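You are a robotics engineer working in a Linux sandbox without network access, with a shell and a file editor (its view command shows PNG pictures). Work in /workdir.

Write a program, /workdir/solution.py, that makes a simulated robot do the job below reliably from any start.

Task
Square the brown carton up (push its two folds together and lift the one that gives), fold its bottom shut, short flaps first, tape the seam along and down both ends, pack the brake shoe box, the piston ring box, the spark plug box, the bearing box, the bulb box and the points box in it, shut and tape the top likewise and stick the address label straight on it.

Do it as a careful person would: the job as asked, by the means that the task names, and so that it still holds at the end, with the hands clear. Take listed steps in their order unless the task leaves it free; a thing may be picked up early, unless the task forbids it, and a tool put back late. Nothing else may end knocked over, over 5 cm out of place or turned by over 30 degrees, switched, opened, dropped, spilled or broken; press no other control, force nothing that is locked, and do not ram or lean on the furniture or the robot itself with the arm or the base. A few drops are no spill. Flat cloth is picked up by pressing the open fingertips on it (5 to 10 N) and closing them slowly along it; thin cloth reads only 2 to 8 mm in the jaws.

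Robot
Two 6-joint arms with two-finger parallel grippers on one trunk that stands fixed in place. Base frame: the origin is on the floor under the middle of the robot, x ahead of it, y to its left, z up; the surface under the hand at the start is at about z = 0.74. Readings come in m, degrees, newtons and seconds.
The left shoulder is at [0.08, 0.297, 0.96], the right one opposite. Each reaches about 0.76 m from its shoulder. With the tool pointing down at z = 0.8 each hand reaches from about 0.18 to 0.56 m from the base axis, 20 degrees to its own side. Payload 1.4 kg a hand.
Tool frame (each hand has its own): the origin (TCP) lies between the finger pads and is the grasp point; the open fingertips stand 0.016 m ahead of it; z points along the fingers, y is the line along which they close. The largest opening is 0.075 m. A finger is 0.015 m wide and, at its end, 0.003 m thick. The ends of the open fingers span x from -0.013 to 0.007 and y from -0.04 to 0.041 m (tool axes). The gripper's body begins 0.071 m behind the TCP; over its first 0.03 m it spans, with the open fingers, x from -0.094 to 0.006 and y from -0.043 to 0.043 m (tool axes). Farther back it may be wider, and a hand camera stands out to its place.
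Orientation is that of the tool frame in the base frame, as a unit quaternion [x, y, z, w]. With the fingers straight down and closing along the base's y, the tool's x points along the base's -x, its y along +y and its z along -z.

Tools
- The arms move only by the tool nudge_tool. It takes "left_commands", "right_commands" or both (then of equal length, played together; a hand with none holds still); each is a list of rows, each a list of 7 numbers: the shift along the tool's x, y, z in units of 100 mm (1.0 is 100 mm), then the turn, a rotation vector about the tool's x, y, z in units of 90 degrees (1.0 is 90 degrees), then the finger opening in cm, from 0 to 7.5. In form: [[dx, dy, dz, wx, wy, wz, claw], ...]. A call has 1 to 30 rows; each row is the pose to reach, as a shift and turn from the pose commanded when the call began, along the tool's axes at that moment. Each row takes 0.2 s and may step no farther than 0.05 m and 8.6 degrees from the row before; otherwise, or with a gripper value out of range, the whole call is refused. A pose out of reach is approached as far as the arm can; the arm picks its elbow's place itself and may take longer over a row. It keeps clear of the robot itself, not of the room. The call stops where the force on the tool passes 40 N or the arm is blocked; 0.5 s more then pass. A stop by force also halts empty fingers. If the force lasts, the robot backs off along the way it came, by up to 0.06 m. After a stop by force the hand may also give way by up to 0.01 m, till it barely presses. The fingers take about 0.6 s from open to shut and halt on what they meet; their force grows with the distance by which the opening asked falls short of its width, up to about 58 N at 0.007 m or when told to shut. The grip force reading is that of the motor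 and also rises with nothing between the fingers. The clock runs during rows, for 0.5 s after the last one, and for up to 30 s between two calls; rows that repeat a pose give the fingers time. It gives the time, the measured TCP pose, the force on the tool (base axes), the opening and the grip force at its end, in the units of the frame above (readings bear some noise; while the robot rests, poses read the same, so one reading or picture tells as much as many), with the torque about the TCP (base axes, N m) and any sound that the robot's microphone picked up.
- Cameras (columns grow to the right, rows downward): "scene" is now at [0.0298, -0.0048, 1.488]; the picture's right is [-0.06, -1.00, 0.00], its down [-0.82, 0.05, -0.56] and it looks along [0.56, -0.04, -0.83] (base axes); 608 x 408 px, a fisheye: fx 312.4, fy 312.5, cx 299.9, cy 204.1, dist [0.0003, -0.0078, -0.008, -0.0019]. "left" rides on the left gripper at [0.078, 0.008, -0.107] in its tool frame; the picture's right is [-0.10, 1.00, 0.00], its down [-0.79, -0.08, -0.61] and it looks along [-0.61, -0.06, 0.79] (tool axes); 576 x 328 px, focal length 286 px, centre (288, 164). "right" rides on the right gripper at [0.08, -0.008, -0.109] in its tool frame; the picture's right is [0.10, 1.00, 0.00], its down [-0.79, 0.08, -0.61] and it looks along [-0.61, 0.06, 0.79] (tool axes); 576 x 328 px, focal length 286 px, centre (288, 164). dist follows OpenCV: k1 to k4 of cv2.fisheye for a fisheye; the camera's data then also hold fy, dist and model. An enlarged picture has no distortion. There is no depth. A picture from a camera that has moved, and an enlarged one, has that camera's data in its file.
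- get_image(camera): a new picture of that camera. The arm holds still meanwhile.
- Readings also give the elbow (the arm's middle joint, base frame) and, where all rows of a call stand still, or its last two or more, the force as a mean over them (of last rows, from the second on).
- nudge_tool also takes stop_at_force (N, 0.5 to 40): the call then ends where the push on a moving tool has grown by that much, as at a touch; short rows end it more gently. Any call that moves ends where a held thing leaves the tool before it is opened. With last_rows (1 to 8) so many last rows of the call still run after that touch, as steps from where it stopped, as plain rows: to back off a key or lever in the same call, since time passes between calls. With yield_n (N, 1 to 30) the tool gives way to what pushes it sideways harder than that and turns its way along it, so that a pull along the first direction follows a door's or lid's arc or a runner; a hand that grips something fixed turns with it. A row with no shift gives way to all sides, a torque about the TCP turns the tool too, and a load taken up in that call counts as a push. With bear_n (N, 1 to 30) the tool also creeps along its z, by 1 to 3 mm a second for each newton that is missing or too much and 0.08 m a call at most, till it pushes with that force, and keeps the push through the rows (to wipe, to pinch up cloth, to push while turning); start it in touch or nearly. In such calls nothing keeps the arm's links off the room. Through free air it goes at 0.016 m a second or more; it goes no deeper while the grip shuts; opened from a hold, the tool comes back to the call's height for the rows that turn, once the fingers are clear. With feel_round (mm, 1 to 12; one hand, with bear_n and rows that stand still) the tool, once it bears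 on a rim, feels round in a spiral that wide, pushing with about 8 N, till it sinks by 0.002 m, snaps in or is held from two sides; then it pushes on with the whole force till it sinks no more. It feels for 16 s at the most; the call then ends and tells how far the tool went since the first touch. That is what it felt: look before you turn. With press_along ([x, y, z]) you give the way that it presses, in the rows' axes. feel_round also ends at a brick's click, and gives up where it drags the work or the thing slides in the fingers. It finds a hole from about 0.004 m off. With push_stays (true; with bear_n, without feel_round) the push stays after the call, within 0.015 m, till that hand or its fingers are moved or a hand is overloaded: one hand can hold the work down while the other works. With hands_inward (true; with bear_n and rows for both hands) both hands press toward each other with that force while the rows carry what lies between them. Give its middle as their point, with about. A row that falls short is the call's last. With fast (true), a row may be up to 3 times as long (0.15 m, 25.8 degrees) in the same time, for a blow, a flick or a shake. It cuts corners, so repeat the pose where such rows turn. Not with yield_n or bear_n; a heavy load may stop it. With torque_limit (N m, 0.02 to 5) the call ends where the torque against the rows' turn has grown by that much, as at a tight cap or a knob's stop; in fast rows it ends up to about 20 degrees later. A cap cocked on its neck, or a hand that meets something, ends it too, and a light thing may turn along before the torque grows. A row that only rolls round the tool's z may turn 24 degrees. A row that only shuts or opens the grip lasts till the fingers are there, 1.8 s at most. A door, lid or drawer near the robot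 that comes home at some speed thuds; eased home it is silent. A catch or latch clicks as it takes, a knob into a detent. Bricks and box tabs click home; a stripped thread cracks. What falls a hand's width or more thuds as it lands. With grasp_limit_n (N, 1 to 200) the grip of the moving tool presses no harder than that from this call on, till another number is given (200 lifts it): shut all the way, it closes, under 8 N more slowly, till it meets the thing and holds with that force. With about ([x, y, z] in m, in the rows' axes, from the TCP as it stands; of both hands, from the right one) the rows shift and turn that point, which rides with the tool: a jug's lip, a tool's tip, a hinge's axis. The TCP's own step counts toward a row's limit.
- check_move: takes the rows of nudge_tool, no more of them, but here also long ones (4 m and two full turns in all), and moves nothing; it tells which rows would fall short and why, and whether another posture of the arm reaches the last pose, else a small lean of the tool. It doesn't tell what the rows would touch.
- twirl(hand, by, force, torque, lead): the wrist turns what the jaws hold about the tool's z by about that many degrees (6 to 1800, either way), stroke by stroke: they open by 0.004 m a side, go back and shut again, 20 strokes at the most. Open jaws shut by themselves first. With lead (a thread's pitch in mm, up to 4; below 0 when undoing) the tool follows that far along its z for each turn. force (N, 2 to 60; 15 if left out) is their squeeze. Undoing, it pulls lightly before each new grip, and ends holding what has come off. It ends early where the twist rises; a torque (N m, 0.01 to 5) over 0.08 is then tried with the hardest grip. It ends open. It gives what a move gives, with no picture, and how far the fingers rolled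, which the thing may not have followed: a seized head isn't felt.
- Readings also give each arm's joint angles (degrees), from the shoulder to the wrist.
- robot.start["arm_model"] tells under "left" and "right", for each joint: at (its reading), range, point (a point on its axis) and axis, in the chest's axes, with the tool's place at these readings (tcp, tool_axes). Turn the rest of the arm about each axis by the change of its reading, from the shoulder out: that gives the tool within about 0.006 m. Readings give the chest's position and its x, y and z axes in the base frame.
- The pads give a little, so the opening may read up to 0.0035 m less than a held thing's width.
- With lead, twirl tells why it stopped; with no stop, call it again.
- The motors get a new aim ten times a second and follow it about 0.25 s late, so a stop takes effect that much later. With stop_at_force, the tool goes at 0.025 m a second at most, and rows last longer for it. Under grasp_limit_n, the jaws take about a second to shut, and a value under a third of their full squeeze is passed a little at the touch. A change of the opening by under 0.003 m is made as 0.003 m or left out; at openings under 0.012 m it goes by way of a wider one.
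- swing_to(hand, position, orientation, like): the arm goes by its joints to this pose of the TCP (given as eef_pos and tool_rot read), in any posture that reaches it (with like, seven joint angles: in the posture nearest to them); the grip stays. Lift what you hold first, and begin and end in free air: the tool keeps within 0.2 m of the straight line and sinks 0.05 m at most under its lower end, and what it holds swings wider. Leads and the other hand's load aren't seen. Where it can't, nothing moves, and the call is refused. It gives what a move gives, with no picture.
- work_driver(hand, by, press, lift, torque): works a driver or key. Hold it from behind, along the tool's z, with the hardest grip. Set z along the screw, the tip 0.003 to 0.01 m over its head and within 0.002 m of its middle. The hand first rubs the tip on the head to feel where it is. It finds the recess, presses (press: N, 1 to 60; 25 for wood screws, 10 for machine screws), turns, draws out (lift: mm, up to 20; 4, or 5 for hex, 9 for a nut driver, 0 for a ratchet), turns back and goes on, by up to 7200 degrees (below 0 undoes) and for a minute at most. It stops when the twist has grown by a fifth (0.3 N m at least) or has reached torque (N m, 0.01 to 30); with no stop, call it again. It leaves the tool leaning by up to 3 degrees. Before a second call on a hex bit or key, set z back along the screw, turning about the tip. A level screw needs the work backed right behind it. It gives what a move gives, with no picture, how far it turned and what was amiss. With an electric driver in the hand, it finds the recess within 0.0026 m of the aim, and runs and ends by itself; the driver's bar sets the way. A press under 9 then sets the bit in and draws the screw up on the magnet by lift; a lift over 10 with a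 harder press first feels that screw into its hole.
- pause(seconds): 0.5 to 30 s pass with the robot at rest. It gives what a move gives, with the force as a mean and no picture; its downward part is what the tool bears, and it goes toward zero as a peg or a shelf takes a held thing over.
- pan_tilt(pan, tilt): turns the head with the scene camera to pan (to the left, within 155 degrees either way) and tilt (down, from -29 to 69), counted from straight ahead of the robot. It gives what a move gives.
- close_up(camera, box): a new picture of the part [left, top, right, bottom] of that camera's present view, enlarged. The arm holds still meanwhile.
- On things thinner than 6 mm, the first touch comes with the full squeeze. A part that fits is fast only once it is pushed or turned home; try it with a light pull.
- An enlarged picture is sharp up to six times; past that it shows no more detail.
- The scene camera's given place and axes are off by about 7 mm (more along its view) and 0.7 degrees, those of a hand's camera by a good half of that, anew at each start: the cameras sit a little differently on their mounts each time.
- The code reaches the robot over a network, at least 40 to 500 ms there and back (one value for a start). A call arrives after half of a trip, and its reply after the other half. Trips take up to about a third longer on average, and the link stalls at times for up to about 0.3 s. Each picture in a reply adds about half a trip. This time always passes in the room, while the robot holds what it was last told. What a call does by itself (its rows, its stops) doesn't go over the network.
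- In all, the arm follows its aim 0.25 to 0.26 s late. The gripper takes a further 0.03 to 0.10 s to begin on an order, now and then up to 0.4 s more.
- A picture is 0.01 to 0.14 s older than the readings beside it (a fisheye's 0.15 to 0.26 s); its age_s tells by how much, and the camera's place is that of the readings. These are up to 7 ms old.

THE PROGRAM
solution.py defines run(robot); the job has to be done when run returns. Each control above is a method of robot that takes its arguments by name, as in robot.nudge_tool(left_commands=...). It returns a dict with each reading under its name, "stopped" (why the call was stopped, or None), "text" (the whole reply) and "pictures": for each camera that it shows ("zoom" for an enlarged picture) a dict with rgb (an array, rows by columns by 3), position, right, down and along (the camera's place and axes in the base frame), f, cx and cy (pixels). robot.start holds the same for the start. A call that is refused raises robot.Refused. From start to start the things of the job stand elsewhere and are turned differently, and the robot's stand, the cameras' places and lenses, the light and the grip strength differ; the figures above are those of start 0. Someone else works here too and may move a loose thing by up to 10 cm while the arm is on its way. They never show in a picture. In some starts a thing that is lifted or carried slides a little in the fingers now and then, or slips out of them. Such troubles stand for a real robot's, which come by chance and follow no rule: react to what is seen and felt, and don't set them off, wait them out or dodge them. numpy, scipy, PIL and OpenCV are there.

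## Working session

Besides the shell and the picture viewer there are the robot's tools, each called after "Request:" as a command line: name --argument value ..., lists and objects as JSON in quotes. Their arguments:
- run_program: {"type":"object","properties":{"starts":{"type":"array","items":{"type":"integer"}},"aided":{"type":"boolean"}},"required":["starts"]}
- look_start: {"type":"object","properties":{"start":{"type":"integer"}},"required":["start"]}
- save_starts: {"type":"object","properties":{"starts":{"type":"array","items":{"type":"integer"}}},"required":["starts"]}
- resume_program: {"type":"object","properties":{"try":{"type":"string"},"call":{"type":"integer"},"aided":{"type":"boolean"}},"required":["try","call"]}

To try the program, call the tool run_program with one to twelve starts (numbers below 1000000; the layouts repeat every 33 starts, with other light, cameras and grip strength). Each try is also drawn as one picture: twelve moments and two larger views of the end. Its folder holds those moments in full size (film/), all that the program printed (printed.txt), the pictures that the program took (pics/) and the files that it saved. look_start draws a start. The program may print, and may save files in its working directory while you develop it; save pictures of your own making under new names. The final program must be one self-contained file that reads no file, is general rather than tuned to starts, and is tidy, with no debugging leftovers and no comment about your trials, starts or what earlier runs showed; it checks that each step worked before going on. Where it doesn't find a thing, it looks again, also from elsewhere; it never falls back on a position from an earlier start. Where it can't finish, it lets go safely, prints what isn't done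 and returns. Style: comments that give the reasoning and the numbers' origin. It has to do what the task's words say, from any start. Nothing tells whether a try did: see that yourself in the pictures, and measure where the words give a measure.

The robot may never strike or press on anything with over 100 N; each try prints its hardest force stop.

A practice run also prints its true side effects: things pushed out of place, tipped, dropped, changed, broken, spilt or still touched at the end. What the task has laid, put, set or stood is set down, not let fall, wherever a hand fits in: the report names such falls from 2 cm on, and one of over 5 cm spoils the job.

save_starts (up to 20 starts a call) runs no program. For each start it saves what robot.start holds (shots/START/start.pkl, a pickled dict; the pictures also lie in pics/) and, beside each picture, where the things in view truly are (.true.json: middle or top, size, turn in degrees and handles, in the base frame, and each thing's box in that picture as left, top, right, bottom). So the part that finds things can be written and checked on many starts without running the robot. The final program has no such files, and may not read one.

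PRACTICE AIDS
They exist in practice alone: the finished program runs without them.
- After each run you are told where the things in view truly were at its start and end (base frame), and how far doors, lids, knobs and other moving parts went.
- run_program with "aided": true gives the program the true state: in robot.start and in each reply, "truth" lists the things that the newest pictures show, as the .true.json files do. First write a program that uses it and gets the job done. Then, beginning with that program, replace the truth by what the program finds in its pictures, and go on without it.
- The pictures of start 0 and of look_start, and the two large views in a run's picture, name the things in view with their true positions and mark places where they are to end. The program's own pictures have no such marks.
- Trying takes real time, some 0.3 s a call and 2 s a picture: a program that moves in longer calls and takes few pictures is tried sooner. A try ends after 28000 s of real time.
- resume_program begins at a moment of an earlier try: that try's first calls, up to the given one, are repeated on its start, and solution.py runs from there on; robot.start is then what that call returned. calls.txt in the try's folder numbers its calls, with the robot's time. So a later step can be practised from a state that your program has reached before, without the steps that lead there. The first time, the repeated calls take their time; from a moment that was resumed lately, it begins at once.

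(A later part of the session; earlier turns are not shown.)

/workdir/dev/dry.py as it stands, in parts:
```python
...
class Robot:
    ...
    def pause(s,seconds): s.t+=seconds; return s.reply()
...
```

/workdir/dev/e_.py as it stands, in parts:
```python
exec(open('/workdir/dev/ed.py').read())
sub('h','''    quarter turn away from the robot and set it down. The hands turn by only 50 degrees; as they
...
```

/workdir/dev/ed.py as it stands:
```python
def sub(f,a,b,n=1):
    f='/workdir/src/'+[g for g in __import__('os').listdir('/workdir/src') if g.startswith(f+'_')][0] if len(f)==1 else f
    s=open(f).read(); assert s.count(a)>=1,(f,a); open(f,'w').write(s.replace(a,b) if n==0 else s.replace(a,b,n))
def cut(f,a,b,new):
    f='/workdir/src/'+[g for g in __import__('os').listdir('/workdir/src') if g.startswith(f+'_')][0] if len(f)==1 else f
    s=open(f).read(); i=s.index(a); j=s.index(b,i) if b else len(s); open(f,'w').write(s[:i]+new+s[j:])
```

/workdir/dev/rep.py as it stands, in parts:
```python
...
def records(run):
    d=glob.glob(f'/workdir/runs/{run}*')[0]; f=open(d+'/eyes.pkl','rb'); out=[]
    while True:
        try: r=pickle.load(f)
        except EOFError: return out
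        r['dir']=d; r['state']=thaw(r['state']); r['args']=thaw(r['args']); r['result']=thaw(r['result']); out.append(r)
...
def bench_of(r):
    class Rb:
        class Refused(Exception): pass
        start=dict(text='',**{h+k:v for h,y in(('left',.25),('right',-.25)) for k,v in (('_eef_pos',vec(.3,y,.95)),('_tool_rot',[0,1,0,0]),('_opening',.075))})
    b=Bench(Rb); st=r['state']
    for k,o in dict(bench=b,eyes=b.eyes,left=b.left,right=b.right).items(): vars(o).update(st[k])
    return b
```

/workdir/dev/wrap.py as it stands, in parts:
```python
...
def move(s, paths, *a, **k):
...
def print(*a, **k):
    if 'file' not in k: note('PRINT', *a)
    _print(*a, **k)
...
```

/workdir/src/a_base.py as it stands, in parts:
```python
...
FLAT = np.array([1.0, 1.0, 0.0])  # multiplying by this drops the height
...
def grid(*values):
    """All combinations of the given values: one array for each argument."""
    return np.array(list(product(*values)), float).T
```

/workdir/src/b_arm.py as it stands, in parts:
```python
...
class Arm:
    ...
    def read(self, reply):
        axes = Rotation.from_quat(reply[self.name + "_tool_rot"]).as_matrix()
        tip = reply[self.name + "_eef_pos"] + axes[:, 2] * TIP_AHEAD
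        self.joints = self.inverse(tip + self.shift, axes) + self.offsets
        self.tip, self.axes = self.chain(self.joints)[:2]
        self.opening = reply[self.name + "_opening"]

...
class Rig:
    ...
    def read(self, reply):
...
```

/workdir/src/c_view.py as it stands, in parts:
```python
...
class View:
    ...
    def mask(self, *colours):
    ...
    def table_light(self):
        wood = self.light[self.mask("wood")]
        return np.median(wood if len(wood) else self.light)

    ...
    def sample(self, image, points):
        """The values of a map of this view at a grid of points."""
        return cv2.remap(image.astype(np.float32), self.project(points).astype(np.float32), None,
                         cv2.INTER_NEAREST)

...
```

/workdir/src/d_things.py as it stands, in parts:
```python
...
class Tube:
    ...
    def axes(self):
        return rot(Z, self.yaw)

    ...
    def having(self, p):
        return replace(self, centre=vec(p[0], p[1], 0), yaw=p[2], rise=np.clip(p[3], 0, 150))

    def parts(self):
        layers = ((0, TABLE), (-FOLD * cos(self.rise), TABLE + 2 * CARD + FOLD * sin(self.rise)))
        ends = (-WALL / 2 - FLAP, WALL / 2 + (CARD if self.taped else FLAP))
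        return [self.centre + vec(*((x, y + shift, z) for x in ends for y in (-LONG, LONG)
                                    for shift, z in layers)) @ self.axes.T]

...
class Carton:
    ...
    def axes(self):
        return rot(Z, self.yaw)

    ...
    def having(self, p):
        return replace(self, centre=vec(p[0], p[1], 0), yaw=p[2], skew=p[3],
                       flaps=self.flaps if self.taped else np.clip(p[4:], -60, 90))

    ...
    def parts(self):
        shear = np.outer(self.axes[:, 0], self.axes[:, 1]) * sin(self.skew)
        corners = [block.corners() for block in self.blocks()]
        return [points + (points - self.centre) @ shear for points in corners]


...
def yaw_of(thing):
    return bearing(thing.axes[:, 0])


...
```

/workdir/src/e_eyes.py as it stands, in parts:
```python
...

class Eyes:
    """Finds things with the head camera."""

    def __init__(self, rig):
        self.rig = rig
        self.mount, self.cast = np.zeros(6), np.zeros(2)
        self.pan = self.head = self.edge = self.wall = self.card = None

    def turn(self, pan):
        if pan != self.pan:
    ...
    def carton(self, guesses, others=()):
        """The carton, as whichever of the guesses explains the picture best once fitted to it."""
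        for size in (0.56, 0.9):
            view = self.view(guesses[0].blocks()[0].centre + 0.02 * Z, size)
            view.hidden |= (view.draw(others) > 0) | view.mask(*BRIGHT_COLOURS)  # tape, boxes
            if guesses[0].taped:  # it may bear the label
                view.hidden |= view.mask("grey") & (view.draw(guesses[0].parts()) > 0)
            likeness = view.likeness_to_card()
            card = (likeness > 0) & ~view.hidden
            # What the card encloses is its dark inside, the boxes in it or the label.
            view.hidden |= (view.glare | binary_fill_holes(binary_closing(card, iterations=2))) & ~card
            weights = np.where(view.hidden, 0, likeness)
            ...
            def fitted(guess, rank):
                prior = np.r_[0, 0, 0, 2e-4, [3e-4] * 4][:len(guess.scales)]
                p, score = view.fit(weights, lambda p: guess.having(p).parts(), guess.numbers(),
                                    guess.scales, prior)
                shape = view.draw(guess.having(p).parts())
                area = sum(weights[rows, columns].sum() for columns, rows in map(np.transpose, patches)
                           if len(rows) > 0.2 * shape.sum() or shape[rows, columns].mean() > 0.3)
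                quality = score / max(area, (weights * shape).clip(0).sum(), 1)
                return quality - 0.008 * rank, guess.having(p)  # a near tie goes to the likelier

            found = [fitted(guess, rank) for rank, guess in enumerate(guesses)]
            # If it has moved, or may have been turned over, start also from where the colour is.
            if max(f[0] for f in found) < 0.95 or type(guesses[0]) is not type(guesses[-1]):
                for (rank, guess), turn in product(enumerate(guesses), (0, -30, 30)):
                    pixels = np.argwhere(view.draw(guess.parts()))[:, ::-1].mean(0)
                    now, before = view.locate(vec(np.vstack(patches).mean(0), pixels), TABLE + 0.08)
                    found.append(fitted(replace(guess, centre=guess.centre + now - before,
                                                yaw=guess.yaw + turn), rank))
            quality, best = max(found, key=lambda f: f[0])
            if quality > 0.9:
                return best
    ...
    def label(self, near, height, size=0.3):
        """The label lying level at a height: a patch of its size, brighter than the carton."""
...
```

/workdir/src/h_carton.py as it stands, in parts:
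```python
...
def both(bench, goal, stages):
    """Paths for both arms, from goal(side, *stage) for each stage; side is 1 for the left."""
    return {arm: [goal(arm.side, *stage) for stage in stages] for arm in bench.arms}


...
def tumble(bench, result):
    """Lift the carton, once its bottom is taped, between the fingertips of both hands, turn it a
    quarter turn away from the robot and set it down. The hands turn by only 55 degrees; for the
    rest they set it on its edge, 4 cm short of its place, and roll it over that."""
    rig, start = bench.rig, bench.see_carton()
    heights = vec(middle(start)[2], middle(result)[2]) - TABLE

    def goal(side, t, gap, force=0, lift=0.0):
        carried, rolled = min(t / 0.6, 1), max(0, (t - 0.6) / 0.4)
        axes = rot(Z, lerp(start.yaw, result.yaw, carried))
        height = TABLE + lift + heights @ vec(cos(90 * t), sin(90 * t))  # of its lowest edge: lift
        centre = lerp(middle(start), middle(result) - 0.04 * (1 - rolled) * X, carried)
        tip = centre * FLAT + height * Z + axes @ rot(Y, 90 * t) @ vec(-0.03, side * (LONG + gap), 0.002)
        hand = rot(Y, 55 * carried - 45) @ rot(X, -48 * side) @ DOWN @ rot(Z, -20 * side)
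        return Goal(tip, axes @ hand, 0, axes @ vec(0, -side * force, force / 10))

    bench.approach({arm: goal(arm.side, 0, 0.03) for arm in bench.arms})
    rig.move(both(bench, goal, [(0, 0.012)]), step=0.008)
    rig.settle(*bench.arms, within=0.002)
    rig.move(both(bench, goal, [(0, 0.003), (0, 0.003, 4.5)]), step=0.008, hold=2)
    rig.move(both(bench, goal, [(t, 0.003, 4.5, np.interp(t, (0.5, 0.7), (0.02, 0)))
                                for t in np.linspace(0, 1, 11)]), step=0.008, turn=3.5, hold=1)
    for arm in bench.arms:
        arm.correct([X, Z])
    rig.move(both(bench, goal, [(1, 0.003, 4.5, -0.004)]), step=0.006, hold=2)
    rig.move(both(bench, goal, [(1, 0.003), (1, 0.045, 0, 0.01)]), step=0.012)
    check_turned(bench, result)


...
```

```bash
cd /workdir/dev; python - <<'E'
exec(open('/workdir/dev/ed.py').read())
sub('e','''class Eyes:
''','''def top_agrees(view, carton):
    """Lying or standing, the carton has much the same outline. But an open top is as dark as the
    table, card is brighter by 0.4 or more in the logarithm, and a taped seam is orange."""
    corners = np.vstack(carton.parts())
    strip = grid(np.linspace(-0.02, 0.02, 8), np.linspace(-0.07, 0.07, 16), [0]).T @ carton.axes.T
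    points = corners.mean(0) * FLAT + corners[:, 2].max() * Z + strip[None]
    shut = np.median(view.sample(view.light, points)) > view.table_light() + 0.25
    if shut and view.sample(view.mask("orange", "yellow"), points).mean() < 0.2:
        return isinstance(carton, Tube)
    return isinstance(carton, Carton) and carton.taped == shut


class Eyes:
''')
sub('e','''        for size in (0.56, 0.9):
            view = self.view(guesses''','''        tumbled = type(guesses[0]) is not type(guesses[-1])
        for size in (0.56, 0.9):
            view = self.view(guesses''')
sub('e','''                return quality - 0.008 * rank''','''                quality -= 0.1 * (tumbled and not top_agrees(view, guess.having(p)))
                return quality - 0.008 * rank''')
sub('e','''< 0.95 or type(guesses[0]) is not type(guesses[-1]):''','''< 0.95 or tumbled:''')
sub('h','''    rig.move(both(bench, goal, [(t, 0.003, 4.5, np.interp(t, (0.5, 0.7), (0.02, 0)))
                                for t in np.linspace(0, 1, 11)]), step=0.008, turn=3.5, hold=1)
''','''    stages = [(t, 0.003, 4.5, np.interp(t, (0.5, 0.7), (0.02, 0))) for t in np.linspace(0, 1, 11)]
    rig.move(both(bench, goal, stages[:5]), step=0.008, turn=3.5)
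    rig.pause(2)  # until it has stopped swinging
    rig.move(both(bench, goal, stages[5:]), step=0.008, turn=3.5, hold=1)
''')
sub('h','''quarter turn away from the robot and set it down. The hands turn by only 55 degrees; for the
    rest they set it on its edge, 4 cm short of its place, and roll it over that."""''','''quarter turn away from the robot and set it down. The hands turn by only 55 degrees. They hold
    it 3 cm before its middle, so its weight turns it on; and they set it on its edge, 4 cm short
    of its place, and roll it over that."""''')
E
cat ../src/i_tape.py; C=200 ./m 117_start47 300 367
```

```text
# ------------------------------------------------------------------------------------------- tape

GUN_TILTS, TAPING_TILT = np.arange(0, 41, 5), 15  # of the fingers on the handle


def gun_grasps(gun, reverse, tilts):
    """Fingertip points and tool axes on the handle, from above.

    The gun lies pointing away from the robot, and can only be taken with the hand's body towards
    the roller. To tape, the wrist needs the reverse grasp; so the gun is parked crosswise, where
    both are in reach, and taken anew. With the body over the roll, the hand has to keep back.
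    """
    axes = rot(Y, -np.asarray(tilts, float)) @ DOWN @ rot(Z, 180 * reverse)
    along = [-0.046 if reverse else np.interp(tilt, (0, 25), (-0.066, -0.048)) for tilt in tilts]
    return gun.origin + grid(along, [-0.016], [-0.021]).T @ gun.axes.T, gun.axes @ axes


def gun_ease(bench, gun, reverse, things):
    tilts = [TAPING_TILT] if reverse else GUN_TILTS
    return bench.ease_from_above(bench.right, *gun_grasps(gun, reverse, tilts), things, 0.06)


def parking_room(bench, gun, things):
    """How far a lying gun keeps from the things, the turning carton and the table's edge."""
    spheres = gun.points()
    return min(min(thing.gap(spheres).min() for thing in things),
               (norm(spheres[:, :2] - bench.spot[:2]) - spheres[:, 3]).min() - 0.14,
               gun.centre[0] - bench.eyes.edge - 0.04)


def parking_place(bench):
    """A place for the gun, out of the carton's way, where both grasps are in reach."""
    things = bench.things(bench.items[GUN], bench.carton)
    here, options = gun_ease(bench, bench.items[GUN], False, things), []
    for x, y, yaw in grid(np.arange(bench.eyes.edge + 0.02, bench.eyes.edge + 0.22, 0.015),
                          np.arange(-0.4, -0.12, 0.015), range(-110, -39, 5)).T:
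        gun = Gun(vec(x, y, Gun.HEIGHT), rot(Z, yaw))
        if (room := parking_room(bench, gun, things)) > 0:
            ease = min(np.minimum(here, gun_ease(bench, gun, False, things)).max(),
                       gun_ease(bench, gun, True, things)[0])
            options.append((min(ease, 1.3) + min(room / 0.03, 1.3) + min(ease, room / 0.02, 1), gun))
    if not options:
        raise Trouble("there is no room to park the tape gun")
    return max(options, key=lambda option: option[0])[1]


def take_gun(bench, reverse, tilt):
    arm, gun = bench.right, bench.items[GUN]
    (tip,), (axes,) = gun_grasps(gun, reverse, [tilt])
    bench.descend(arm, GUN, Goal(tip, axes, 0.06))
    gripped = (gun.at(Gun.GRIP) - arm.tip) @ axes * (1, 0, 1)  # the jaws centre the handle
    held = Gun(gripped - axes.T @ gun.axes @ Gun.GRIP, axes.T @ gun.axes)
    bench.lift(arm, Load(GUN, held, gun, Gun.HANDLE, Gun.WEIGHT, held.at(Gun.ROLLER)), FULL_GRIP)


def move_gun(bench, place):
    """Carry the gun to a place, with the hand's body over the roll."""
    gun = bench.items[GUN]
    ease = np.minimum(*(gun_ease(bench, at, False, bench.things(gun)) for at in (gun, place)))
    take_gun(bench, False, GUN_TILTS[np.argmax(np.minimum(ease, 1) - 0.005 * abs(GUN_TILTS - 20))])
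    bench.gun_home = bench.gun_home or gun
    bench.put_down(bench.right, place)
    bench.rest()
    if shifted(place, bench.see(GUN), 0.025, 12, 360):
        raise Trouble("the tape gun is not where it was put")


class Seam:
    """Taping one seam, from its far end (on the right) to its near one. Places are those of the
    roller's axle: along the seam from its middle, and above the hinges.

    The tape takes only under more than 3 N, and parts where it is not pressed on for 4 cm. Along
    the seam the arm gives by 17 mm a newton, so a roller that was pressed round a corner would
    shoot ahead. It is therefore pressed on up to each corner, lifted round it and pressed on again.
    """

    ON_WALL, ON_TOP = 5.5, 8  # N; downwards, more of the push is lost to friction in the joints
    RADIUS = Gun.ROLLER_RADIUS

    def __init__(self, bench):
        self.rig, self.arm, self.carton = bench.rig, bench.right, bench.carton
        self.along = self.above = None  # as last read
        self.start = self.top = None  # as read with the roller on the far wall, and on the top
        self.laid = None  # where the tape was last heard to take on the top
        self.force, self.whole = self.ON_TOP, True

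    def goal(self, along, above, lean=0):
        """The gun stands on its roller, with the handle leaning forwards."""
        axes = self.carton.axes @ rot(X, -lean) @ np.column_stack([-Z, -Y, -X])
        return self.arm.holding(Gun(self.carton.at(0, along, above) - axes @ Gun.ROLLER, axes))

    def roll(self, along, above, lean=0, forward=0, down=0, step=0.006, hold=0):
        arm, (across, ahead, _) = self.arm, self.carton.axes.T
        free = [across] + [ahead] * (not forward) + [Z] * (not down)
        arm.trim = sum(direction * (direction @ arm.trim) for direction in free)
        goal = replace(self.goal(along, above, lean), push=forward * ahead - down * Z)
        self.rig.move({arm: goal}, step=step, turn=3, hold=hold)
        _, self.along, self.above = (arm.contact() - self.carton.at(0, 0, 0)) @ self.carton.axes
        if not down or self.above > above - 0.01:  # or else it has dropped over the edge
            arm.correct(free, gain=0.5)

    def hover(self, along, above, lean=0):
        for _ in range(4):
            self.roll(along, above, lean, step=0.012, hold=1)
            if max(abs(self.along - along), abs(self.above - above)) < 0.004:
                break

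    def listen(self, may_snap=False):
        """Tape that sticks is heard to rip off the roll, and to snap if it parts."""
        heard, self.rig.heard = self.rig.heard, []
        self.whole &= "rip" in heard and (may_snap or "snap" not in heard)

    def feel(self):
        """The roller's place is in doubt by up to 2 cm. So it runs up the far wall, too lightly
        for the tape to take, until the wall gives out."""
        self.roll(-LONG - 0.045, -0.03, step=0.015, hold=1)
        self.start = -LONG - self.RADIUS
        for _ in range(2):
            self.roll(self.start, -0.028, forward=1.6, step=0.0025, hold=2)
            self.start = self.along
        for above in np.arange(-0.018, 0.045, 0.004):
            self.roll(self.start, above, forward=1.6)
            if (over := min(self.along - self.start, self.RADIUS)) > 0.004:
                corner = self.above - np.sqrt(over * (2 * self.RADIUS - over))
                self.top = corner + 0.003 + self.RADIUS  # the long flaps lie on the wall's edge
                return
        raise Trouble("the roller does not find the carton's edge")

    def up_far_wall(self):
        """Each end is 0.045 long: just short of the end that comes up from the other seam."""
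        level = self.top - self.RADIUS
        self.roll(self.start - 0.01, self.above)
        self.hover(self.start - 0.008, level - 0.042)
        self.rig.heard = []
        self.roll(self.start, level - 0.042, forward=self.ON_WALL, hold=2)
        for depth in (0.034, 0.026, 0.019, 0.013, 0.011):
            if self.above < level - 0.015:
                self.roll(self.start, level - depth, forward=self.ON_WALL)
        self.listen(may_snap=True)

    def along_top(self, along, lean):
        """The tape is heard every 2 cm. If it falls silent, go back and press harder."""
        for _ in range(3):
            count = self.rig.heard.count("rip")
            self.roll(along, self.top, lean, down=self.force)
            if self.above > self.top - 0.004:
                self.top = self.above
            if self.rig.heard.count("rip") > count:
                self.laid = self.along
            if self.along < self.laid + 0.027:
                return
            self.force = min(self.force + 2.5, 14)
            self.roll(self.laid, self.top, lean, down=self.force)

    def to_middle(self):
        self.roll(self.start - 0.003, self.above)
        self.hover(self.start - 0.003, self.top + 0.01)
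        self.hover(self.start + 0.022, self.top + 0.008)
        self.roll(self.start + 0.023, self.top, down=self.force, hold=1)
        self.laid, self.top = self.along, self.above
        for along in np.linspace(self.start + 0.04, 0, 5):
            self.along_top(along, np.interp(along, (-0.1, 0), (0, 5)))
        self.listen()

    def over_near_edge(self):
        """The handle leans ever farther forwards, so that the roller can reach down the near wall;
        at 54 degrees the side plate would lift it off the top. For the edge it feels its way."""
        last = self.start + 2 * LONG - 0.015
        for along in np.linspace(0.015, last, 5):
            self.along_top(along, 5 + 38 * along / last)
        for along in np.arange(last + 0.005, last + 0.07, 0.005):
            if self.above > self.top - 0.01:
                self.roll(along, self.top, 43, down=self.force - 2.5)
        self.listen()

    def down_near_wall(self):
        level = self.top - self.RADIUS
        self.hover(self.along + 0.003, level - 0.014, 46)
        self.roll(self.along, level - 0.014, 48, forward=-self.ON_WALL, hold=1)
        end = self.along
        self.roll(end, level - 0.03, 54, forward=-self.ON_WALL, step=0.004)
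        self.listen()
        for depth in (0.039, 0.044, 0.046):
            if self.above > level - 0.042:
                self.roll(end, level - depth, 54, forward=-self.ON_WALL, step=0.004)
        for away in np.arange(0.004, 0.13, 0.02):  # drawn away by 0.1, the tape is cut
            self.roll(end + away, level - 0.048 + 0.3 * away, 54 - 300 * away)
        self.whole &= "snap" in self.rig.heard


def lay_tape(bench):
    """Run the tape up the far end wall, along the seam and down the near one, and cut it."""
    rig, left, right = bench.rig, bench.left, bench.right
    carton = bench.see_carton()
    seam = Seam(bench)

    def straddle(along, above, jaws, force=0):
        return Goal(carton.at(0, along, 0.003 + above), carton.axes @ tilted(-90, 42, 0), jaws,
                    -force * Z)

    def steady(out, above, force=0):
        return Goal(carton.at(0.052 + out, 0.03, 0.003 + above), tilted(-85, 49, -118), 0, -force * Z)

    bench.go({right: seam.goal(-LONG - 0.05, 0.035)})
    bench.check_hold(right)
    gripped = right.load
    held = bench.eyes.seek("the tape gun", bench.eyes.held_gun, right, gripped.thing)
    right.load = replace(gripped, thing=held, contact=held.at(Gun.ROLLER))
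    # The open left hand straddles the seam and presses both long flaps shut.
    bench.approach({left: straddle(0.06, 0.08, WIDE)})
    rig.move({left: [straddle(0.06, 0.05, WIDE), straddle(0.06, 0, WIDE, 10)]}, step=0.008, hold=2)
    rig.move({left: straddle(0.06, 0, 0.035, 14)}, hold=5)
    bench.carton = replace(carton, flaps=np.full(4, 90.0))
    seam.feel()
    seam.up_far_wall()
    seam.to_middle()
    # The tape now holds the flaps; the left hand moves aside and holds the carton instead.
    rig.move({left: [straddle(0.06, 0, 0.035), straddle(0.11, 0.04, 0.035)]}, step=0.012)
    rig.move({left: straddle(0.11, 0.04, 0).moved(0.08 * carton.axes[:, 0])})
    bench.go({left: steady(0.02, 0.04)})
    rig.move({left: [steady(0, 0), steady(0, 0, 17)]}, step=0.008)
    seam.over_near_edge()
    seam.down_near_wall()
    rig.move({left: [steady(0, 0.005), steady(0.06, 0.05)]}, step=0.012)
    seam.roll(LONG + 0.1, 0.06, 10, step=0.02)
    right.load = gripped
    bench.rest(left)
    if not seam.whole:
        raise Trouble("the tape has not been laid in one piece")


def tape(bench):
    # So placed, the seam's far end is in reach, and at its near end the hand passes the trunk.
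    slide(bench, replace(bench.carton, centre=np.maximum(bench.spot, 0.41 * X),
                         yaw=np.interp(bench.spot[0], (0.41, 0.45), (63, 59))))
    gun = bench.see(GUN)
    if not bench.gun_home or gun_ease(bench, gun, True, bench.things(gun))[0] < 0.3:
        move_gun(bench, parking_place(bench))
    take_gun(bench, True, TAPING_TILT)
    lay_tape(bench)
    bench.put_down(bench.right, bench.right.load.source)
    bench.rest()
    if bench.see_carton().flaps[::2].min() < 70:
        raise Trouble("the tape does not hold the flaps")
    bench.carton = replace(bench.carton, flaps=np.full(4, 90.0), taped=True)


def return_gun(bench):
    if shifted(bench.gun_home, bench.see(GUN), 0.025, 12, 360):
        move_gun(bench, bench.gun_home)


300 r [.439 -.246 .747] e[0 0 -1] o59.7 
301 r [.437 -.247 .746] e[-1 0 -2] o21.9 
302 r [.632 -.255 .834] e[-2 1 -11] o21.9 
304 r [.435 -.35 .809] e[97 79 15] r21 o23.1 
305 r [.435 -.351 .802] e[97 78 8] r22 o23.1 
306 r [.429 -.357 .792] e[91 73 -2] r23 o24.3 
307 r [.43 -.357 .792] e[91 72 -2] r23 o24.3 
308 r [.429 -.357 .792] e[91 72 -2] r23 o24.3 
309 r [.442 -.349 .779] e[103 80 8] r25 o23.4 
310 r [.446 -.346 .776] e[108 83 9] r26 o22.8 
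311 r [.401 -.379 .751] e[63 50 -16] r17 o54.0 
312 r [.277 -.235 .813] e[-11 5 -12] r9 o52.2 
313 ! stopped in row 4 (right hand): the held thing left the tool; the commanded pose is now the measured one stopped in row 4 (right hand): the held thing left the
313 PRINT stopped in row 4 (right hand): the held thing left the tool; the commanded pose is now the measured one; trying again
314 l [.484 .411 1.141] e[0 0 0] r [.329 -.226 .861] e[0 0 0] o50.1 
319 ===== 6 taping the bottom real 532
320 carton Carton [.413 .027 64.75 -2.625 50. 90. 58.75 90.] T[.412 .029 .866] y65 t90
321 gun [.33 -.276 .769] y0 err [-0. -0. 0.] 0
321 > move_gun
321 > take_gun False
323 gun [.329 -.277 .769] y0 err [-1. -1. 0.] 0
324 r [.266 -.293 .789] e[2 -1 1] o60.3 
325 r [.265 -.293 .788] e[2 0 0] o60.3 
326 r [.262 -.293 .787] e[-1 0 -1] o60.3 
327 r [.264 -.291 .749] e[0 1 1] o60.3 
328 r [.264 -.291 .749] e[0 1 1] o21.9 
329 r [.47 -.326 .837] e[-1 0 -6] o21.9 
331 r [.447 -.356 .826] e[108 73 32] r25 o22.8 
332 r [.451 -.354 .823] e[113 75 29] r27 o22.5 
333 r [.454 -.353 .82] e[116 76 26] r30 o22.5 
334 r [.454 -.354 .817] e[116 76 23] r31 o22.5 
335 r [.454 -.354 .817] e[116 76 23] r31 o22.5 
336 ! stopped in row 4 (right hand): the force on the tool passed its limit at 43 N 
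336 r [.474 -.339 .821] e[0 0 0] o21.9 
336 PRINT stopped in row 4 (right hand): the force on the tool passed its limit at 43 N 
337 l [.483 .412 1.141] e[0 0 0] r [.474 -.339 .823] e[0 -1 2] o21.9 
340 r [.467 -.331 .814] e[-4 -5 20] o23.4 
341 r [.466 -.33 .78] e[-5 -4 -14] r4 o21.9 
342 r [.46 -.329 .778] e[-12 -4 -16] r5 o21.9 
343 r [.471 -.327 .788] e[0 -2 -6] r4 o21.9 
344 r [.471 -.327 .79] e[0 -1 -4] r5 o21.9 
345 r [.475 -.327 .777] e[3 -2 6] r4 o21.9 
346 r [.46 -.328 .76] e[-12 -3 -7] r6 o21.9 
347 r [.462 -.328 .762] e[-10 -3 -5] r6 o50.7 
348 r [.263 -.281 .836] e[-1 11 9] r6 o50.7 
351 ===== 6 taping the bottom real 594
352 carton Carton [.413 .027 64.75 -2.625 50. 90. 58.75 90.] T[.412 .029 .866] y65 t90
353 gun [.325 -.273 .769] y-2 err [-1. -1. 0.] 0
353 > move_gun
353 > take_gun False
355 gun [.325 -.273 .769] y-2 err [-1. -1. 0.] 0
356 r [.262 -.287 .793] e[3 0 5] o59.7 
357 r [.259 -.287 .788] e[1 0 0] o59.7 
358 r [.26 -.288 .748] e[1 -1 0] o59.7 
359 r [.258 -.287 .747] e[0 0 -1] o21.9 
360 r [.46 -.325 .837] e[-5 1 -8] o21.9 
362 r [.448 -.352 .825] e[109 78 31] r25 o22.5 
363 r [.451 -.351 .822] e[112 79 28] r27 o22.5 
364 r [.451 -.351 .817] e[113 78 23] r30 o22.5 
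365 r [.451 -.35 .812] e[112 79 18] r31 o22.8 
366 r [.451 -.35 .811] e[112 79 17] r31 o22.5 
367 ! stopped in row 2 (right hand): the force on the tool passed its limit at 42 N 
367 r [.466 -.338 .819] e[0 0 0] o21.9 
367 PRINT stopped in row 2 (right hand): the force on the tool passed its limit at 42 N 
```

```bash
cd /workdir; grep -a "^ *\(302\|303\|304\|305\) " runs/117_start47/log.txt | cut -c1-330; cat src/b_arm.py
```

```text
302  601.2      r [ 0.632 -0.255  0.834] e[ -2   1 -11] r0 o21.9 | T[0.412 0.029 0.866] y65 t90 bbf=51 fbf=51 lbf=90 rbf=93 rw=87
304  606.0      r [ 0.435 -0.35   0.809] e[97 79 15] r21 o23.1 | T[0.412 0.029 0.866] y65 t90 bbf=51 fbf=51 lbf=90 rbf=93 rw=87
305  607.2      r [ 0.435 -0.351  0.802] e[97 78  8] r22 o23.1 | T[0.412 0.029 0.866] y65 t90 bbf=51 fbf=51 lbf=90 rbf=93 rw=87
# ------------------------------------------------------------------------------------------- arms

# Joint ranges and link lengths are those of robot.start["arm_model"], less 2 degrees at each stop.
# The elbow (third joint) is straight at 13.8 degrees; bent to 24, it costs only 2 mm of reach.
JOINT_LOW = vec(-146, -86, 24, -86, 4, -116)
JOINT_HIGH = vec(171, 116, 173, 86, 176, 116)
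UPPER_ARM, FOREARM, FOREARM_KINK, WRIST_LINK = 0.264, 0.25224, 13.761, 0.074
TIP_AHEAD = 0.016  # the fingertips stand this far ahead of the TCP
TIP_TO_WRIST = vec(-0.044, 0, -0.1823)  # in tool axes
STIFFNESS = vec(80, 80, 80, 10, 10, 10)  # N m per radian: how the joints give under a steady push
WIDE, FULL_GRIP = 0.075, 200  # the largest opening; the grasp limit that stands for none
TOOL_DOWN = vec(0, 25, 105, 50, 90, 0)  # a posture in the middle of the work
STAND = Block(np.zeros(3), np.eye(3), vec(0.182, 0.45, 0.862))  # check_move keeps the hands out
FINGER_SPHERES, LINK_SPHERES = 42, 14  # of an arm's spheres, the first so many and the last
ARMS_APART = 0.06  # the robot stops a hand that comes within about 0.03 of the other arm's links


def slack(q):
    """Degrees left to the nearest joint stop; negative if a posture can't be taken."""
    return np.minimum(q - JOINT_LOW, JOINT_HIGH - q).min(-1)


@lru_cache
def hand_spheres(opening, camera_side):
    """The gripper in tool axes about the fingertips: wedge fingers, body, wrist, camera stalk."""
    spheres = []
    for z, back, thick in ((0, -0.006, 0.003), (-0.012, -0.015, 0.004), (-0.024, -0.025, 0.006),
                           (-0.036, -0.035, 0.01), (-0.049, -0.048, 0.014), (-0.061, -0.07, 0.019),
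                           (-0.072, -0.094, 0.023)):
        spheres += [(x, side * (opening / 2 + thick), z, 0)
                    for x in np.linspace(back, 0.006, 3) for side in (-1, 1)]
    for x, side in product((-0.094, -0.044, 0.006), (-1, 0, 1)):
        spheres += [(x, side * max(0.043, opening / 2 + 0.026), -0.082, 0),
                    (x, side * 0.043, -0.111, 0)]
    spheres += [(-0.044, 0, z, 0.03) for z in (-0.096, -0.126, -0.151)]
    spheres += [(0.086, 0.008 * camera_side, -0.138, 0.0135),
                (0.05, 0, -0.14, 0.007), (0.02, 0, -0.14, 0.007)]
    return np.array(spheres)


@dataclass
class Goal:
    """Where the fingertips are wanted, the opening (None keeps it), and the force to exert."""

    tip: np.ndarray
    axes: np.ndarray
    jaws: float = None
    push: np.ndarray = field(default_factory=lambda: np.zeros(3))

    def moved(self, by, **changes):
        return replace(self, tip=self.tip + by, **changes)


@dataclass
class Load:
    """What a hand holds, in tool axes about the fingertips."""

    name: str
    thing: object
    source: object = None  # the thing as it lay before, in the base frame
    width: float = 0.0  # between the jaws
    weight: float = 0.0
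    contact: np.ndarray = field(default_factory=lambda: np.zeros(3))  # where a push acts


class Arm:
    """Kinematics and state of one arm. Poses are those of the point between the fingertips."""

    def __init__(self, name):
        self.name = name
        self.side = 1 if name == "left" else -1
        self.base = vec(0.06, 0.3 * self.side, 0.96)
        self.flange = np.array([[1, 0, 0], [0, 0, -self.side], [0, self.side, 0]], float)
        self.trim = np.zeros(3)  # added to every aim, against friction and sag
        self.offsets, self.shift = np.zeros(6), np.zeros(3)  # true minus read: joints, base
        self.load = None
        self.tip = self.axes = self.joints = self.opening = None  # readings
        self.aim = self.sent = None  # the goal last asked for, and the pose sent for it

    def calibrate(self, offsets, shift):
        """Take joint offsets into account. The readings are nearly right with the tool pointing
        down, so the base is shifted to make up for the offsets there, and then by shift more."""
        self.offsets, self.shift = offsets, np.zeros(3)
        self.shift = shift + self.chain(TOOL_DOWN, raw=True)[0] - self.chain(TOOL_DOWN)[0]

    def read(self, reply):
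        axes = Rotation.from_quat(reply[self.name + "_tool_rot"]).as_matrix()
        tip = reply[self.name + "_eef_pos"] + axes[:, 2] * TIP_AHEAD
        self.joints = self.inverse(tip + self.shift, axes) + self.offsets
        self.tip, self.axes = self.chain(self.joints)[:2]
        self.opening = reply[self.name + "_opening"]

    def resync(self):
        """After a stop of either arm the robot takes the measured pose for the commanded one."""
        jaws = self.aim.jaws if self.aim else self.opening
        self.aim = Goal(self.tip, self.axes, jaws)
        self.sent = Goal(*self.chain(self.joints, raw=True)[:2], jaws)
        self.trim = np.zeros(3)

    def with_jaws(self, goal):
        return replace(goal, jaws=self.aim.jaws) if goal.jaws is None else goal

    def chain(self, q, raw=False):
        """For joint readings (one set or a stack): tip, tool axes, joint points and joint axes.
        With raw, as the robot itself reckons them."""
        base = self.base if raw else self.base + self.shift
        q = np.moveaxis(q if raw else q + self.offsets, -1, 0)
        swivel = rot(Z, -self.side * q[0])
        up, across = swivel[..., 2], swivel[..., 1]
        upper, fore, link = (swivel @ rot(Y, a) for a in
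                             (q[1], q[1] + q[2] - FOREARM_KINK, q[1] + q[2] + q[3]))
        shoulder = base + 0.02 * swivel[..., 0]
        elbow = shoulder + UPPER_ARM * upper[..., 2]
        cuff = elbow + FOREARM * fore[..., 2]
        wrist = cuff + WRIST_LINK * link[..., 2]
        axes = link @ rot(X, -self.side * q[4]) @ self.flange @ rot(Z, -self.side * q[5])
        points = [base + 0 * wrist, shoulder, elbow, cuff, wrist, wrist]
        hinges = [-self.side * up, across, across, across, -self.side * link[..., 0],
                  -self.side * axes[..., 2]]
        return wrist - axes @ TIP_TO_WRIST, axes, np.stack(points, -2), np.stack(hinges, -2)

    def inverse(self, tip, axes):
        """Joint readings for a pose or a stack. Out of reach, the elbow comes out below its range."""
        reach = tip + axes @ TIP_TO_WRIST - self.base - self.shift
        swivel = bearing(reach)
        local = rot(Z, -swivel) @ axes
        pitch = np.degrees(np.arctan2(local[..., 0, 2], local[..., 2, 2]))
        out = norm(reach[..., :2]) - 0.02 - WRIST_LINK * sin(pitch)
        up = reach[..., 2] - WRIST_LINK * cos(pitch)
        bend = (out**2 + up**2 - UPPER_ARM**2 - FOREARM**2) / (2 * UPPER_ARM * FOREARM)
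        elbow = np.degrees(np.arccos(np.clip(bend, -1, 1)))
        lift = np.degrees(np.arctan2(out, up)
                          - np.arctan2(FOREARM * sin(elbow), UPPER_ARM + FOREARM * cos(elbow)))
        elbow = elbow + FOREARM_KINK - 170 * np.maximum(0, bend - 1)
        wrist = np.degrees(np.arccos(np.clip(-self.side * local[..., 1, 2], -1, 1)))
        roll = bearing((rot(Y, -pitch) @ local)[..., 0, :])
        return np.stack([-self.side * swivel, lift, elbow, wrap(pitch - lift - elbow), wrist,
                         self.side * roll], -1) - self.offsets

    def solve(self, tip, axes):
        """Joint angles within range. If need be the tool leans, so that the tip stays on target."""
        q = self.inverse(tip, axes)
        start = np.clip(q, JOINT_LOW, JOINT_HIGH)
        if np.array_equal(q, start):
            return q

        def miss(joints):
            there, held, _, _ = self.chain(joints)
            return np.r_[(there - tip) * 1e4, turn_between(axes, held)]  # 1 mm counts as 10 degrees

        return least_squares(miss, start, bounds=(JOINT_LOW - 1e-6, JOINT_HIGH + 1e-6), xtol=1e-4).x

    def command(self, goal):
        """The pose to send, so that the soft joints end up at the goal and exert its push."""
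        q = self.solve(goal.tip + self.trim, goal.axes)
        tip, axes, points, hinges = self.chain(q)
        forces = [(tip, goal.push)]
        if self.load:
            forces = [(tip + axes @ self.load.contact, goal.push),
                      (tip + axes @ self.load.thing.centre, Z * self.load.weight)]
        torque = sum((hinges * np.cross(at - points, force)).sum(1) for at, force in forces)
        q = np.clip(q + np.degrees(torque / STIFFNESS), JOINT_LOW, JOINT_HIGH)
        return Goal(*self.chain(q, raw=True)[:2], goal.jaws)

    def spheres(self, q, opening=None):
        """The hand, its load and the links, for one or more postures."""
        tip, axes, points, hinges = self.chain(q)
        hand = hand_spheres(self.aim.jaws if opening is None else opening, self.side)
        if self.load:
            hand = np.vstack([hand, self.load.thing.points()])
        _, shoulder, elbow, cuff, wrist, _ = np.moveaxis(points, -2, 0)
        bend = elbow + 0.06 * np.cross(unit(cuff - elbow), hinges[..., 2, :])  # the forearm's kink
        links = [wrist, wrist + hinges[..., 4, :] * self.side * 0.05, cuff, elbow]
        links += [lerp(a, b, t) for a, b in ((cuff, bend), (elbow, shoulder))
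                  for t in (0.2, 0.4, 0.6, 0.8, 1)]
        centres = np.concatenate([tip[..., None, :] + hand[:, :3] @ np.swapaxes(axes, -1, -2),
                                  np.stack(links, -2)], -2)
        radii = np.r_[hand[:, 3], 0.035, 0.035, [0.046] * 7, [0.05] * 5]
        return np.concatenate([centres, centres[..., :1] * 0 + radii[:, None]], -1)

    def contact(self, pose=None):
        """The working point (the fingertips, or that of a held tool) in a pose or as read."""
        pose = pose or self
        return pose.tip + pose.axes @ self.load.contact if self.load else pose.tip

    def holding(self, place):
        """The goal that brings what is held to a place."""
        axes = place.axes @ self.load.thing.axes.T
        return Goal(place.centre - axes @ self.load.thing.centre, axes, 0)

    def holds(self):
        """The pads give, so the opening reads up to 3.5 mm less than the width."""
        return -0.007 < self.opening - self.load.width < 0.004

    def correct(self, along=np.eye(3), gain=0.7):
        """Trim away the present position error along those directions in which nothing touches."""
        error = self.contact(self.aim) - self.contact()
        for direction in along:
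            self.trim = self.trim + gain * direction * np.clip(error @ direction, -0.012, 0.012)
        self.trim = np.clip(self.trim, -0.02, 0.02)
        return max(abs(error @ direction) for direction in along)


class Rig:
    """Both arms: straight moves in contact, and planned moves through free air."""

    def __init__(self, robot):
        self.robot = robot
        self.left, self.right = self.arms = Arm("left"), Arm("right")
        self.heard = []
        self.adrift = False
        self.random = np.random.default_rng(0)
        self.read(robot.start)
        for arm in self.arms:
            arm.resync()

    def read(self, reply):
        if "left_eef_pos" in reply:
            for arm in self.arms:
                arm.read(reply)
        for line in reply["text"].splitlines():
            if line.startswith("heard:"):
                self.heard += line[6:].replace(",", " ").split()
        return reply

    def pause(self, seconds):
        self.read(self.robot.pause(seconds=seconds))

    def anchor(self, arm):
        """Rows are relative, and a stop leaves their origin some mm in doubt. This move is not."""
        pose = arm.sent
        self.read(self.robot.swing_to(
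            hand=arm.name, position=(pose.tip - TIP_AHEAD * pose.axes[:, 2]).tolist(),
            orientation=Rotation.from_matrix(pose.axes).as_quat().tolist()))

    def send(self, poses, **options):
        """Play lists of poses {arm: [Goal]} together, split into the rows and calls allowed."""
        rows = {arm: [arm.sent] for arm in poses}
        for k in range(len(next(iter(poses.values())))):
            legs = {arm: (rows[arm][-1], poses[arm][k]) for arm in poses}
            count = max(steps(*leg, 0.035, 7.5) for leg in legs.values())
            for arm, leg in legs.items():
                rows[arm] += [blend(*leg, (i + 1) / count) for i in range(count)]
        for first in range(1, len(next(iter(rows.values()))), 30):
            commands = {arm.name + "_commands": [row(arm.sent, p) for p in path[first:first + 30]]
                        for arm, path in rows.items()}
            reply = self.read(self.robot.nudge_tool(**commands, **options))
            for arm, path in rows.items():
                arm.sent = path[first:first + 30][-1]
            if reply["stopped"] or "out of reach" in reply["text"]:
                for arm in self.arms:
                    arm.resync()
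                self.adrift = True
                raise Trouble(reply["stopped"] or "a pose was out of reach")

    def move(self, paths, step=0.02, turn=6, hold=0, **options):
        """Straight lines through {arm: goal or list of goals}; step and turn are per 0.2 s row."""
        paths = {arm: path if isinstance(path, list) else [path] for arm, path in paths.items()}
        poses = {arm: [] for arm in paths}
        for goals in zip(*paths.values()):
            goals = [arm.with_jaws(goal) for arm, goal in zip(paths, goals)]
            count = max(steps(arm.aim, goal, step, turn) for arm, goal in zip(paths, goals))
            for arm, goal in zip(paths, goals):
                poses[arm] += [arm.command(blend(arm.aim, goal, (i + 1) / count))
                               for i in range(count)]
                arm.aim = goal
        self.send({arm: path + path[-1:] * hold for arm, path in poses.items()}, **options)

    def settle(self, *arms, within=0.0015):
        """Trim the arms onto their aims; they have to be in free air."""
        for _ in range(4):
            if max(arm.correct() for arm in arms) < within:
                break
            self.move({arm: arm.aim for arm in arms}, hold=1)

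    def grip(self, arms, force):
        """A row lasts until the fingers are there only if it changes nothing else."""
        self.move({arm: [arm.aim, replace(arm.aim, jaws=0)] for arm in arms}, hold=3,
                  grasp_limit_n=force)

    def release(self, arms, opening):
        self.move({arm: replace(arm.aim, jaws=opening) for arm in arms}, hold=4,
                  grasp_limit_n=FULL_GRIP)

    def other(self, arm):
        return self.right if arm is self.left else self.left

    def clearance(self, arm, q, things, opening=None):
        return self.gaps(arm, q, things, opening).min(0)

    def gaps(self, arm, q, things, opening):
        """The arm's distances to the table, each of the things, its stand and the other arm."""
        body = arm.spheres(q, opening)
        hand = body[..., :-LINK_SPHERES, :]
        gaps = [body[..., 2] - body[..., 3] - TABLE] + [thing.gap(body) for thing in things]
        gaps.append(STAND.gap(hand[..., :len(hand_spheres(0, arm.side)), :]))
        gaps.append(norm(hand[..., :2]) - hand[..., 3] - 0.09)  # the head's mast
        gaps.append(norm(hand[..., :2] - arm.base[:2]) - hand[..., 3] - 0.075)  # own shoulder
        gaps.append(apart(body, self.other(arm).spheres(self.other(arm).joints)[::2]))
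        return np.array([gap.min(-1) for gap in gaps])

    def route(self, arm, start, end, things, opening):
        """Postures from start to end that keep 2 cm off everything and 6 cm off the other arm, or
        less near the two ends."""
        ends = np.array([start, end])
        tips, gaps = arm.chain(ends)[0], self.gaps(arm, ends, things, opening)
        margins = np.r_[[0.02] * (len(gaps) - 1), ARMS_APART][:, None]

        def free(*corners):
            q = np.vstack([np.linspace(a, b, int(abs(b - a).max() / 2.5) + 2)
                           for a, b in zip(corners, corners[1:])])
            needed = (gaps[:, None] - 0.003 + 0.2 * cdist(arm.chain(q)[0], tips)).min(-1)
            return (self.gaps(arm, q, things, opening) >= np.minimum(needed, margins)).all()

        if free(start, end):
            return [start, end]
        # Grow a random tree from either end, each node kept as the path that leads to it.
        trees = [[[start]], [[end]]]
        for k in range(2000):
            own, other = trees[k % 2], trees[1 - k % 2]
            path = own[self.random.integers(len(own))]
            q = np.clip(path[-1] + self.random.normal(0, 1, 6) * vec(9, 9, 9, 12, 12, 15),
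                        JOINT_LOW, JOINT_HIGH)
            if free(path[-1], q):
                own.append(path + [q])
                nearest = min(other, key=lambda p: norm(p[-1] - q))
                if free(q, nearest[-1]):
                    return tightened((own[-1] + nearest[::-1])[::-1 if k % 2 else 1], free)
        raise Trouble(f"no free way for the {arm.name} arm")

    def way(self, arm, goal, things):
        """One posture a row on the way to a goal, no part of the hand faster than 0.14 m/s."""
        start, end = arm.solve(arm.aim.tip, arm.aim.axes), arm.solve(goal.tip, goal.axes)
        route = self.route(arm, start, end, things, max(goal.jaws, arm.aim.jaws))
        postures = []
        for a, b in zip(route, route[1:]):
            swept = norm(np.diff(arm.spheres(np.linspace(a, b, 5))[..., :3], axis=0)).sum(0).max()
            count = int(max(swept / 0.028, abs(b - a).max() / 7)) + 1
            postures += list(np.linspace(a, b, count + 1)[1:])
        return postures

    def travel(self, goals, things):
        """Go to {arm: goal} through free air; both at once unless they would come near each other."""
        goals = {arm: arm.with_jaws(goal) for arm, goal in goals.items()}
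        ways = {arm: self.way(arm, goal, things) for arm, goal in goals.items()}
        count = max(map(len, ways.values())) + 1
        ways = {arm: way + way[-1:] * (count - len(way)) for arm, way in ways.items()}
        if len(ways) == 2:
            bodies = zip(*(arm.spheres(np.array(way)) for arm, way in ways.items()))
            gaps = [apart(a, b).min() for a, b in bodies]
            if min(gaps) < min(ARMS_APART, gaps[0], gaps[-1]) - 0.003:
                for arm, goal in goals.items():
                    self.travel({arm: goal}, things)
                return
        for arm, goal in goals.items():
            arm.aim, arm.trim = goal, np.zeros(3)
        self.send({arm: [arm.command(Goal(*arm.chain(q)[:2], arm.aim.jaws)) for q in way]
                   for arm, way in ways.items()})


def tightened(path, free):
    """A path with its needless corners left out, and the others drawn in, joint by joint."""
    for share in (1, 0.5, 0.25):
        for k in range(len(path) - 2, 0, -1):
            before, after = path[k - 1], path[k + 1]
            if free(before, after):
                del path[k]
                continue
            for joint in np.eye(6):
                nearer = lerp(path[k], (before + after) / 2, share * joint)
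                if free(before, nearer, after):
                    path[k] = nearer
    return path


def apart(spheres, others):
    """Distances between two arms, less 0.012 for the parts that the spheres leave out."""
    distances = cdist(spheres[..., :3].reshape(-1, 3), others[:, :3]) - others[:, 3]
    return distances.min(1).reshape(spheres.shape[:-1]) - spheres[..., 3] - 0.012


def steps(a, b, step, turn):
    """How many rows it takes from one goal to the next; a force builds up by 3 N a row."""
    return int(max(norm(b.tip - a.tip) / step, norm(turn_between(a.axes, b.axes)) / turn,
                   norm(b.push - a.push) / 3) - 1e-6) + 1


def blend(a, b, t):
    return Goal(lerp(a.tip, b.tip, t), a.axes @ turned(turn_between(a.axes, b.axes) * t), b.jaws,
                lerp(a.push, b.push, t))


def row(origin, pose):
    """A pose as a row of nudge_tool: the TCP's shift in 0.1 m, the turn in 90 degrees, cm."""
    shift = pose.tip - origin.tip - (pose.axes[:, 2] - origin.axes[:, 2]) * TIP_AHEAD
    return [*(shift @ origin.axes * 10).tolist(),
            *(turn_between(origin.axes, pose.axes) / 90).tolist(),
            float(np.clip(pose.jaws, 0, WIDE) * 100)]
```

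```bash
cd /workdir; ls runs/117_start47/film; grep -a "label\|room\| gun " runs/117_start47/log.txt | cut -c1-170 | head; cd dev; cat > s_.py <<'E'
exec(open('rep.py').read())
rs=records('117_start47'); r=[r for r in rs if r['n']==321][0]; b=bench_of(r)
print(b.eyes.edge,b.eyes.wall,b.feeder.centre,b.feeder.half,yaw_of(b.feeder),b.label.centre, b.spot)
for k,v in r['truth'].items():
    if 'label' in k or 'gun' in k: print(v)
E
python s_.py | cut -c1-300; cd ..; python -c "
import cv2,glob,numpy as np
f=sorted(glob.glob('runs/117_start47/film/*'))[-3:]
cv2.imwrite('v/m.png',np.hstack([cv2.resize(cv2.imread(x),None,fx=.75,fy=.75) for x in f]))"
```

```text
00_0s.png
01_23s.png
02_70s.png
03_101s.png
04_149s.png
05_187s.png
06_263s.png
07_329s.png
08_460s.png
09_574s.png
10_749s.png
11_793s.png
  7    4.6 label [ 0.443 -0.397  0.815] y4 err [-13.   2.   0.] -1
 16    4.6 gun [ 0.481 -0.221  0.769] y7 err [-9.  2.  0.] 0
 64  118.1 label [ 0.463 -0.613  0.815] y-49 err [   7. -214.    0.] -54
 73  118.1 gun [ 0.488 -0.224  0.769] y7 err [-2. -1.  0.] 0
 74  118.1 ===== 1 making room real 102
294  580.0 gun [ 0.488 -0.224  0.769] y7 err [-2. -1.  0.] 0
296  591.1 gun [ 0.488 -0.224  0.769] y7 err [-2. -1.  0.] 0
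321  628.1 gun [ 0.33  -0.276  0.769] y0 err [-0. -0.  0.] 0
323  639.6 gun [ 0.329 -0.277  0.769] y0 err [-1. -1.  0.] 0
353  683.9 gun [ 0.325 -0.273  0.769] y-2 err [-1. -1.  0.] 0
0.2440000000000001 -0.48399999999999976 [ 0.48  -0.633  0.777] [0.059 0.06  0.037] -48.525106630634355 [ 0.463 -0.613  0.815] [0.41 0.03 0.  ]
{'name': 'address label', 'centre': [0.456, -0.4, 0.815], 'size': [0.076, 0.114, 0.0], 'yaw': -85.0, 'tilt': 0, 'foot_top_z': [0.814, 0.816]}
{'name': 'label feeder', 'centre': [0.482, -0.398, 0.777], 'size': [0.12, 0.118, 0.075], 'yaw': -85.0, 'tilt': 0, 'foot_top_z': [0.74, 0.815]}
{'name': 'red tape gun', 'centre': [0.33, -0.276, 0.769], 'size': [0.307, 0.125, 0.058], 'yaw': 0.0, 'tilt': 0, 'foot_top_z': [0.74, 0.798], 'handles': [[0.237, -0.293, 0.769]]}
```

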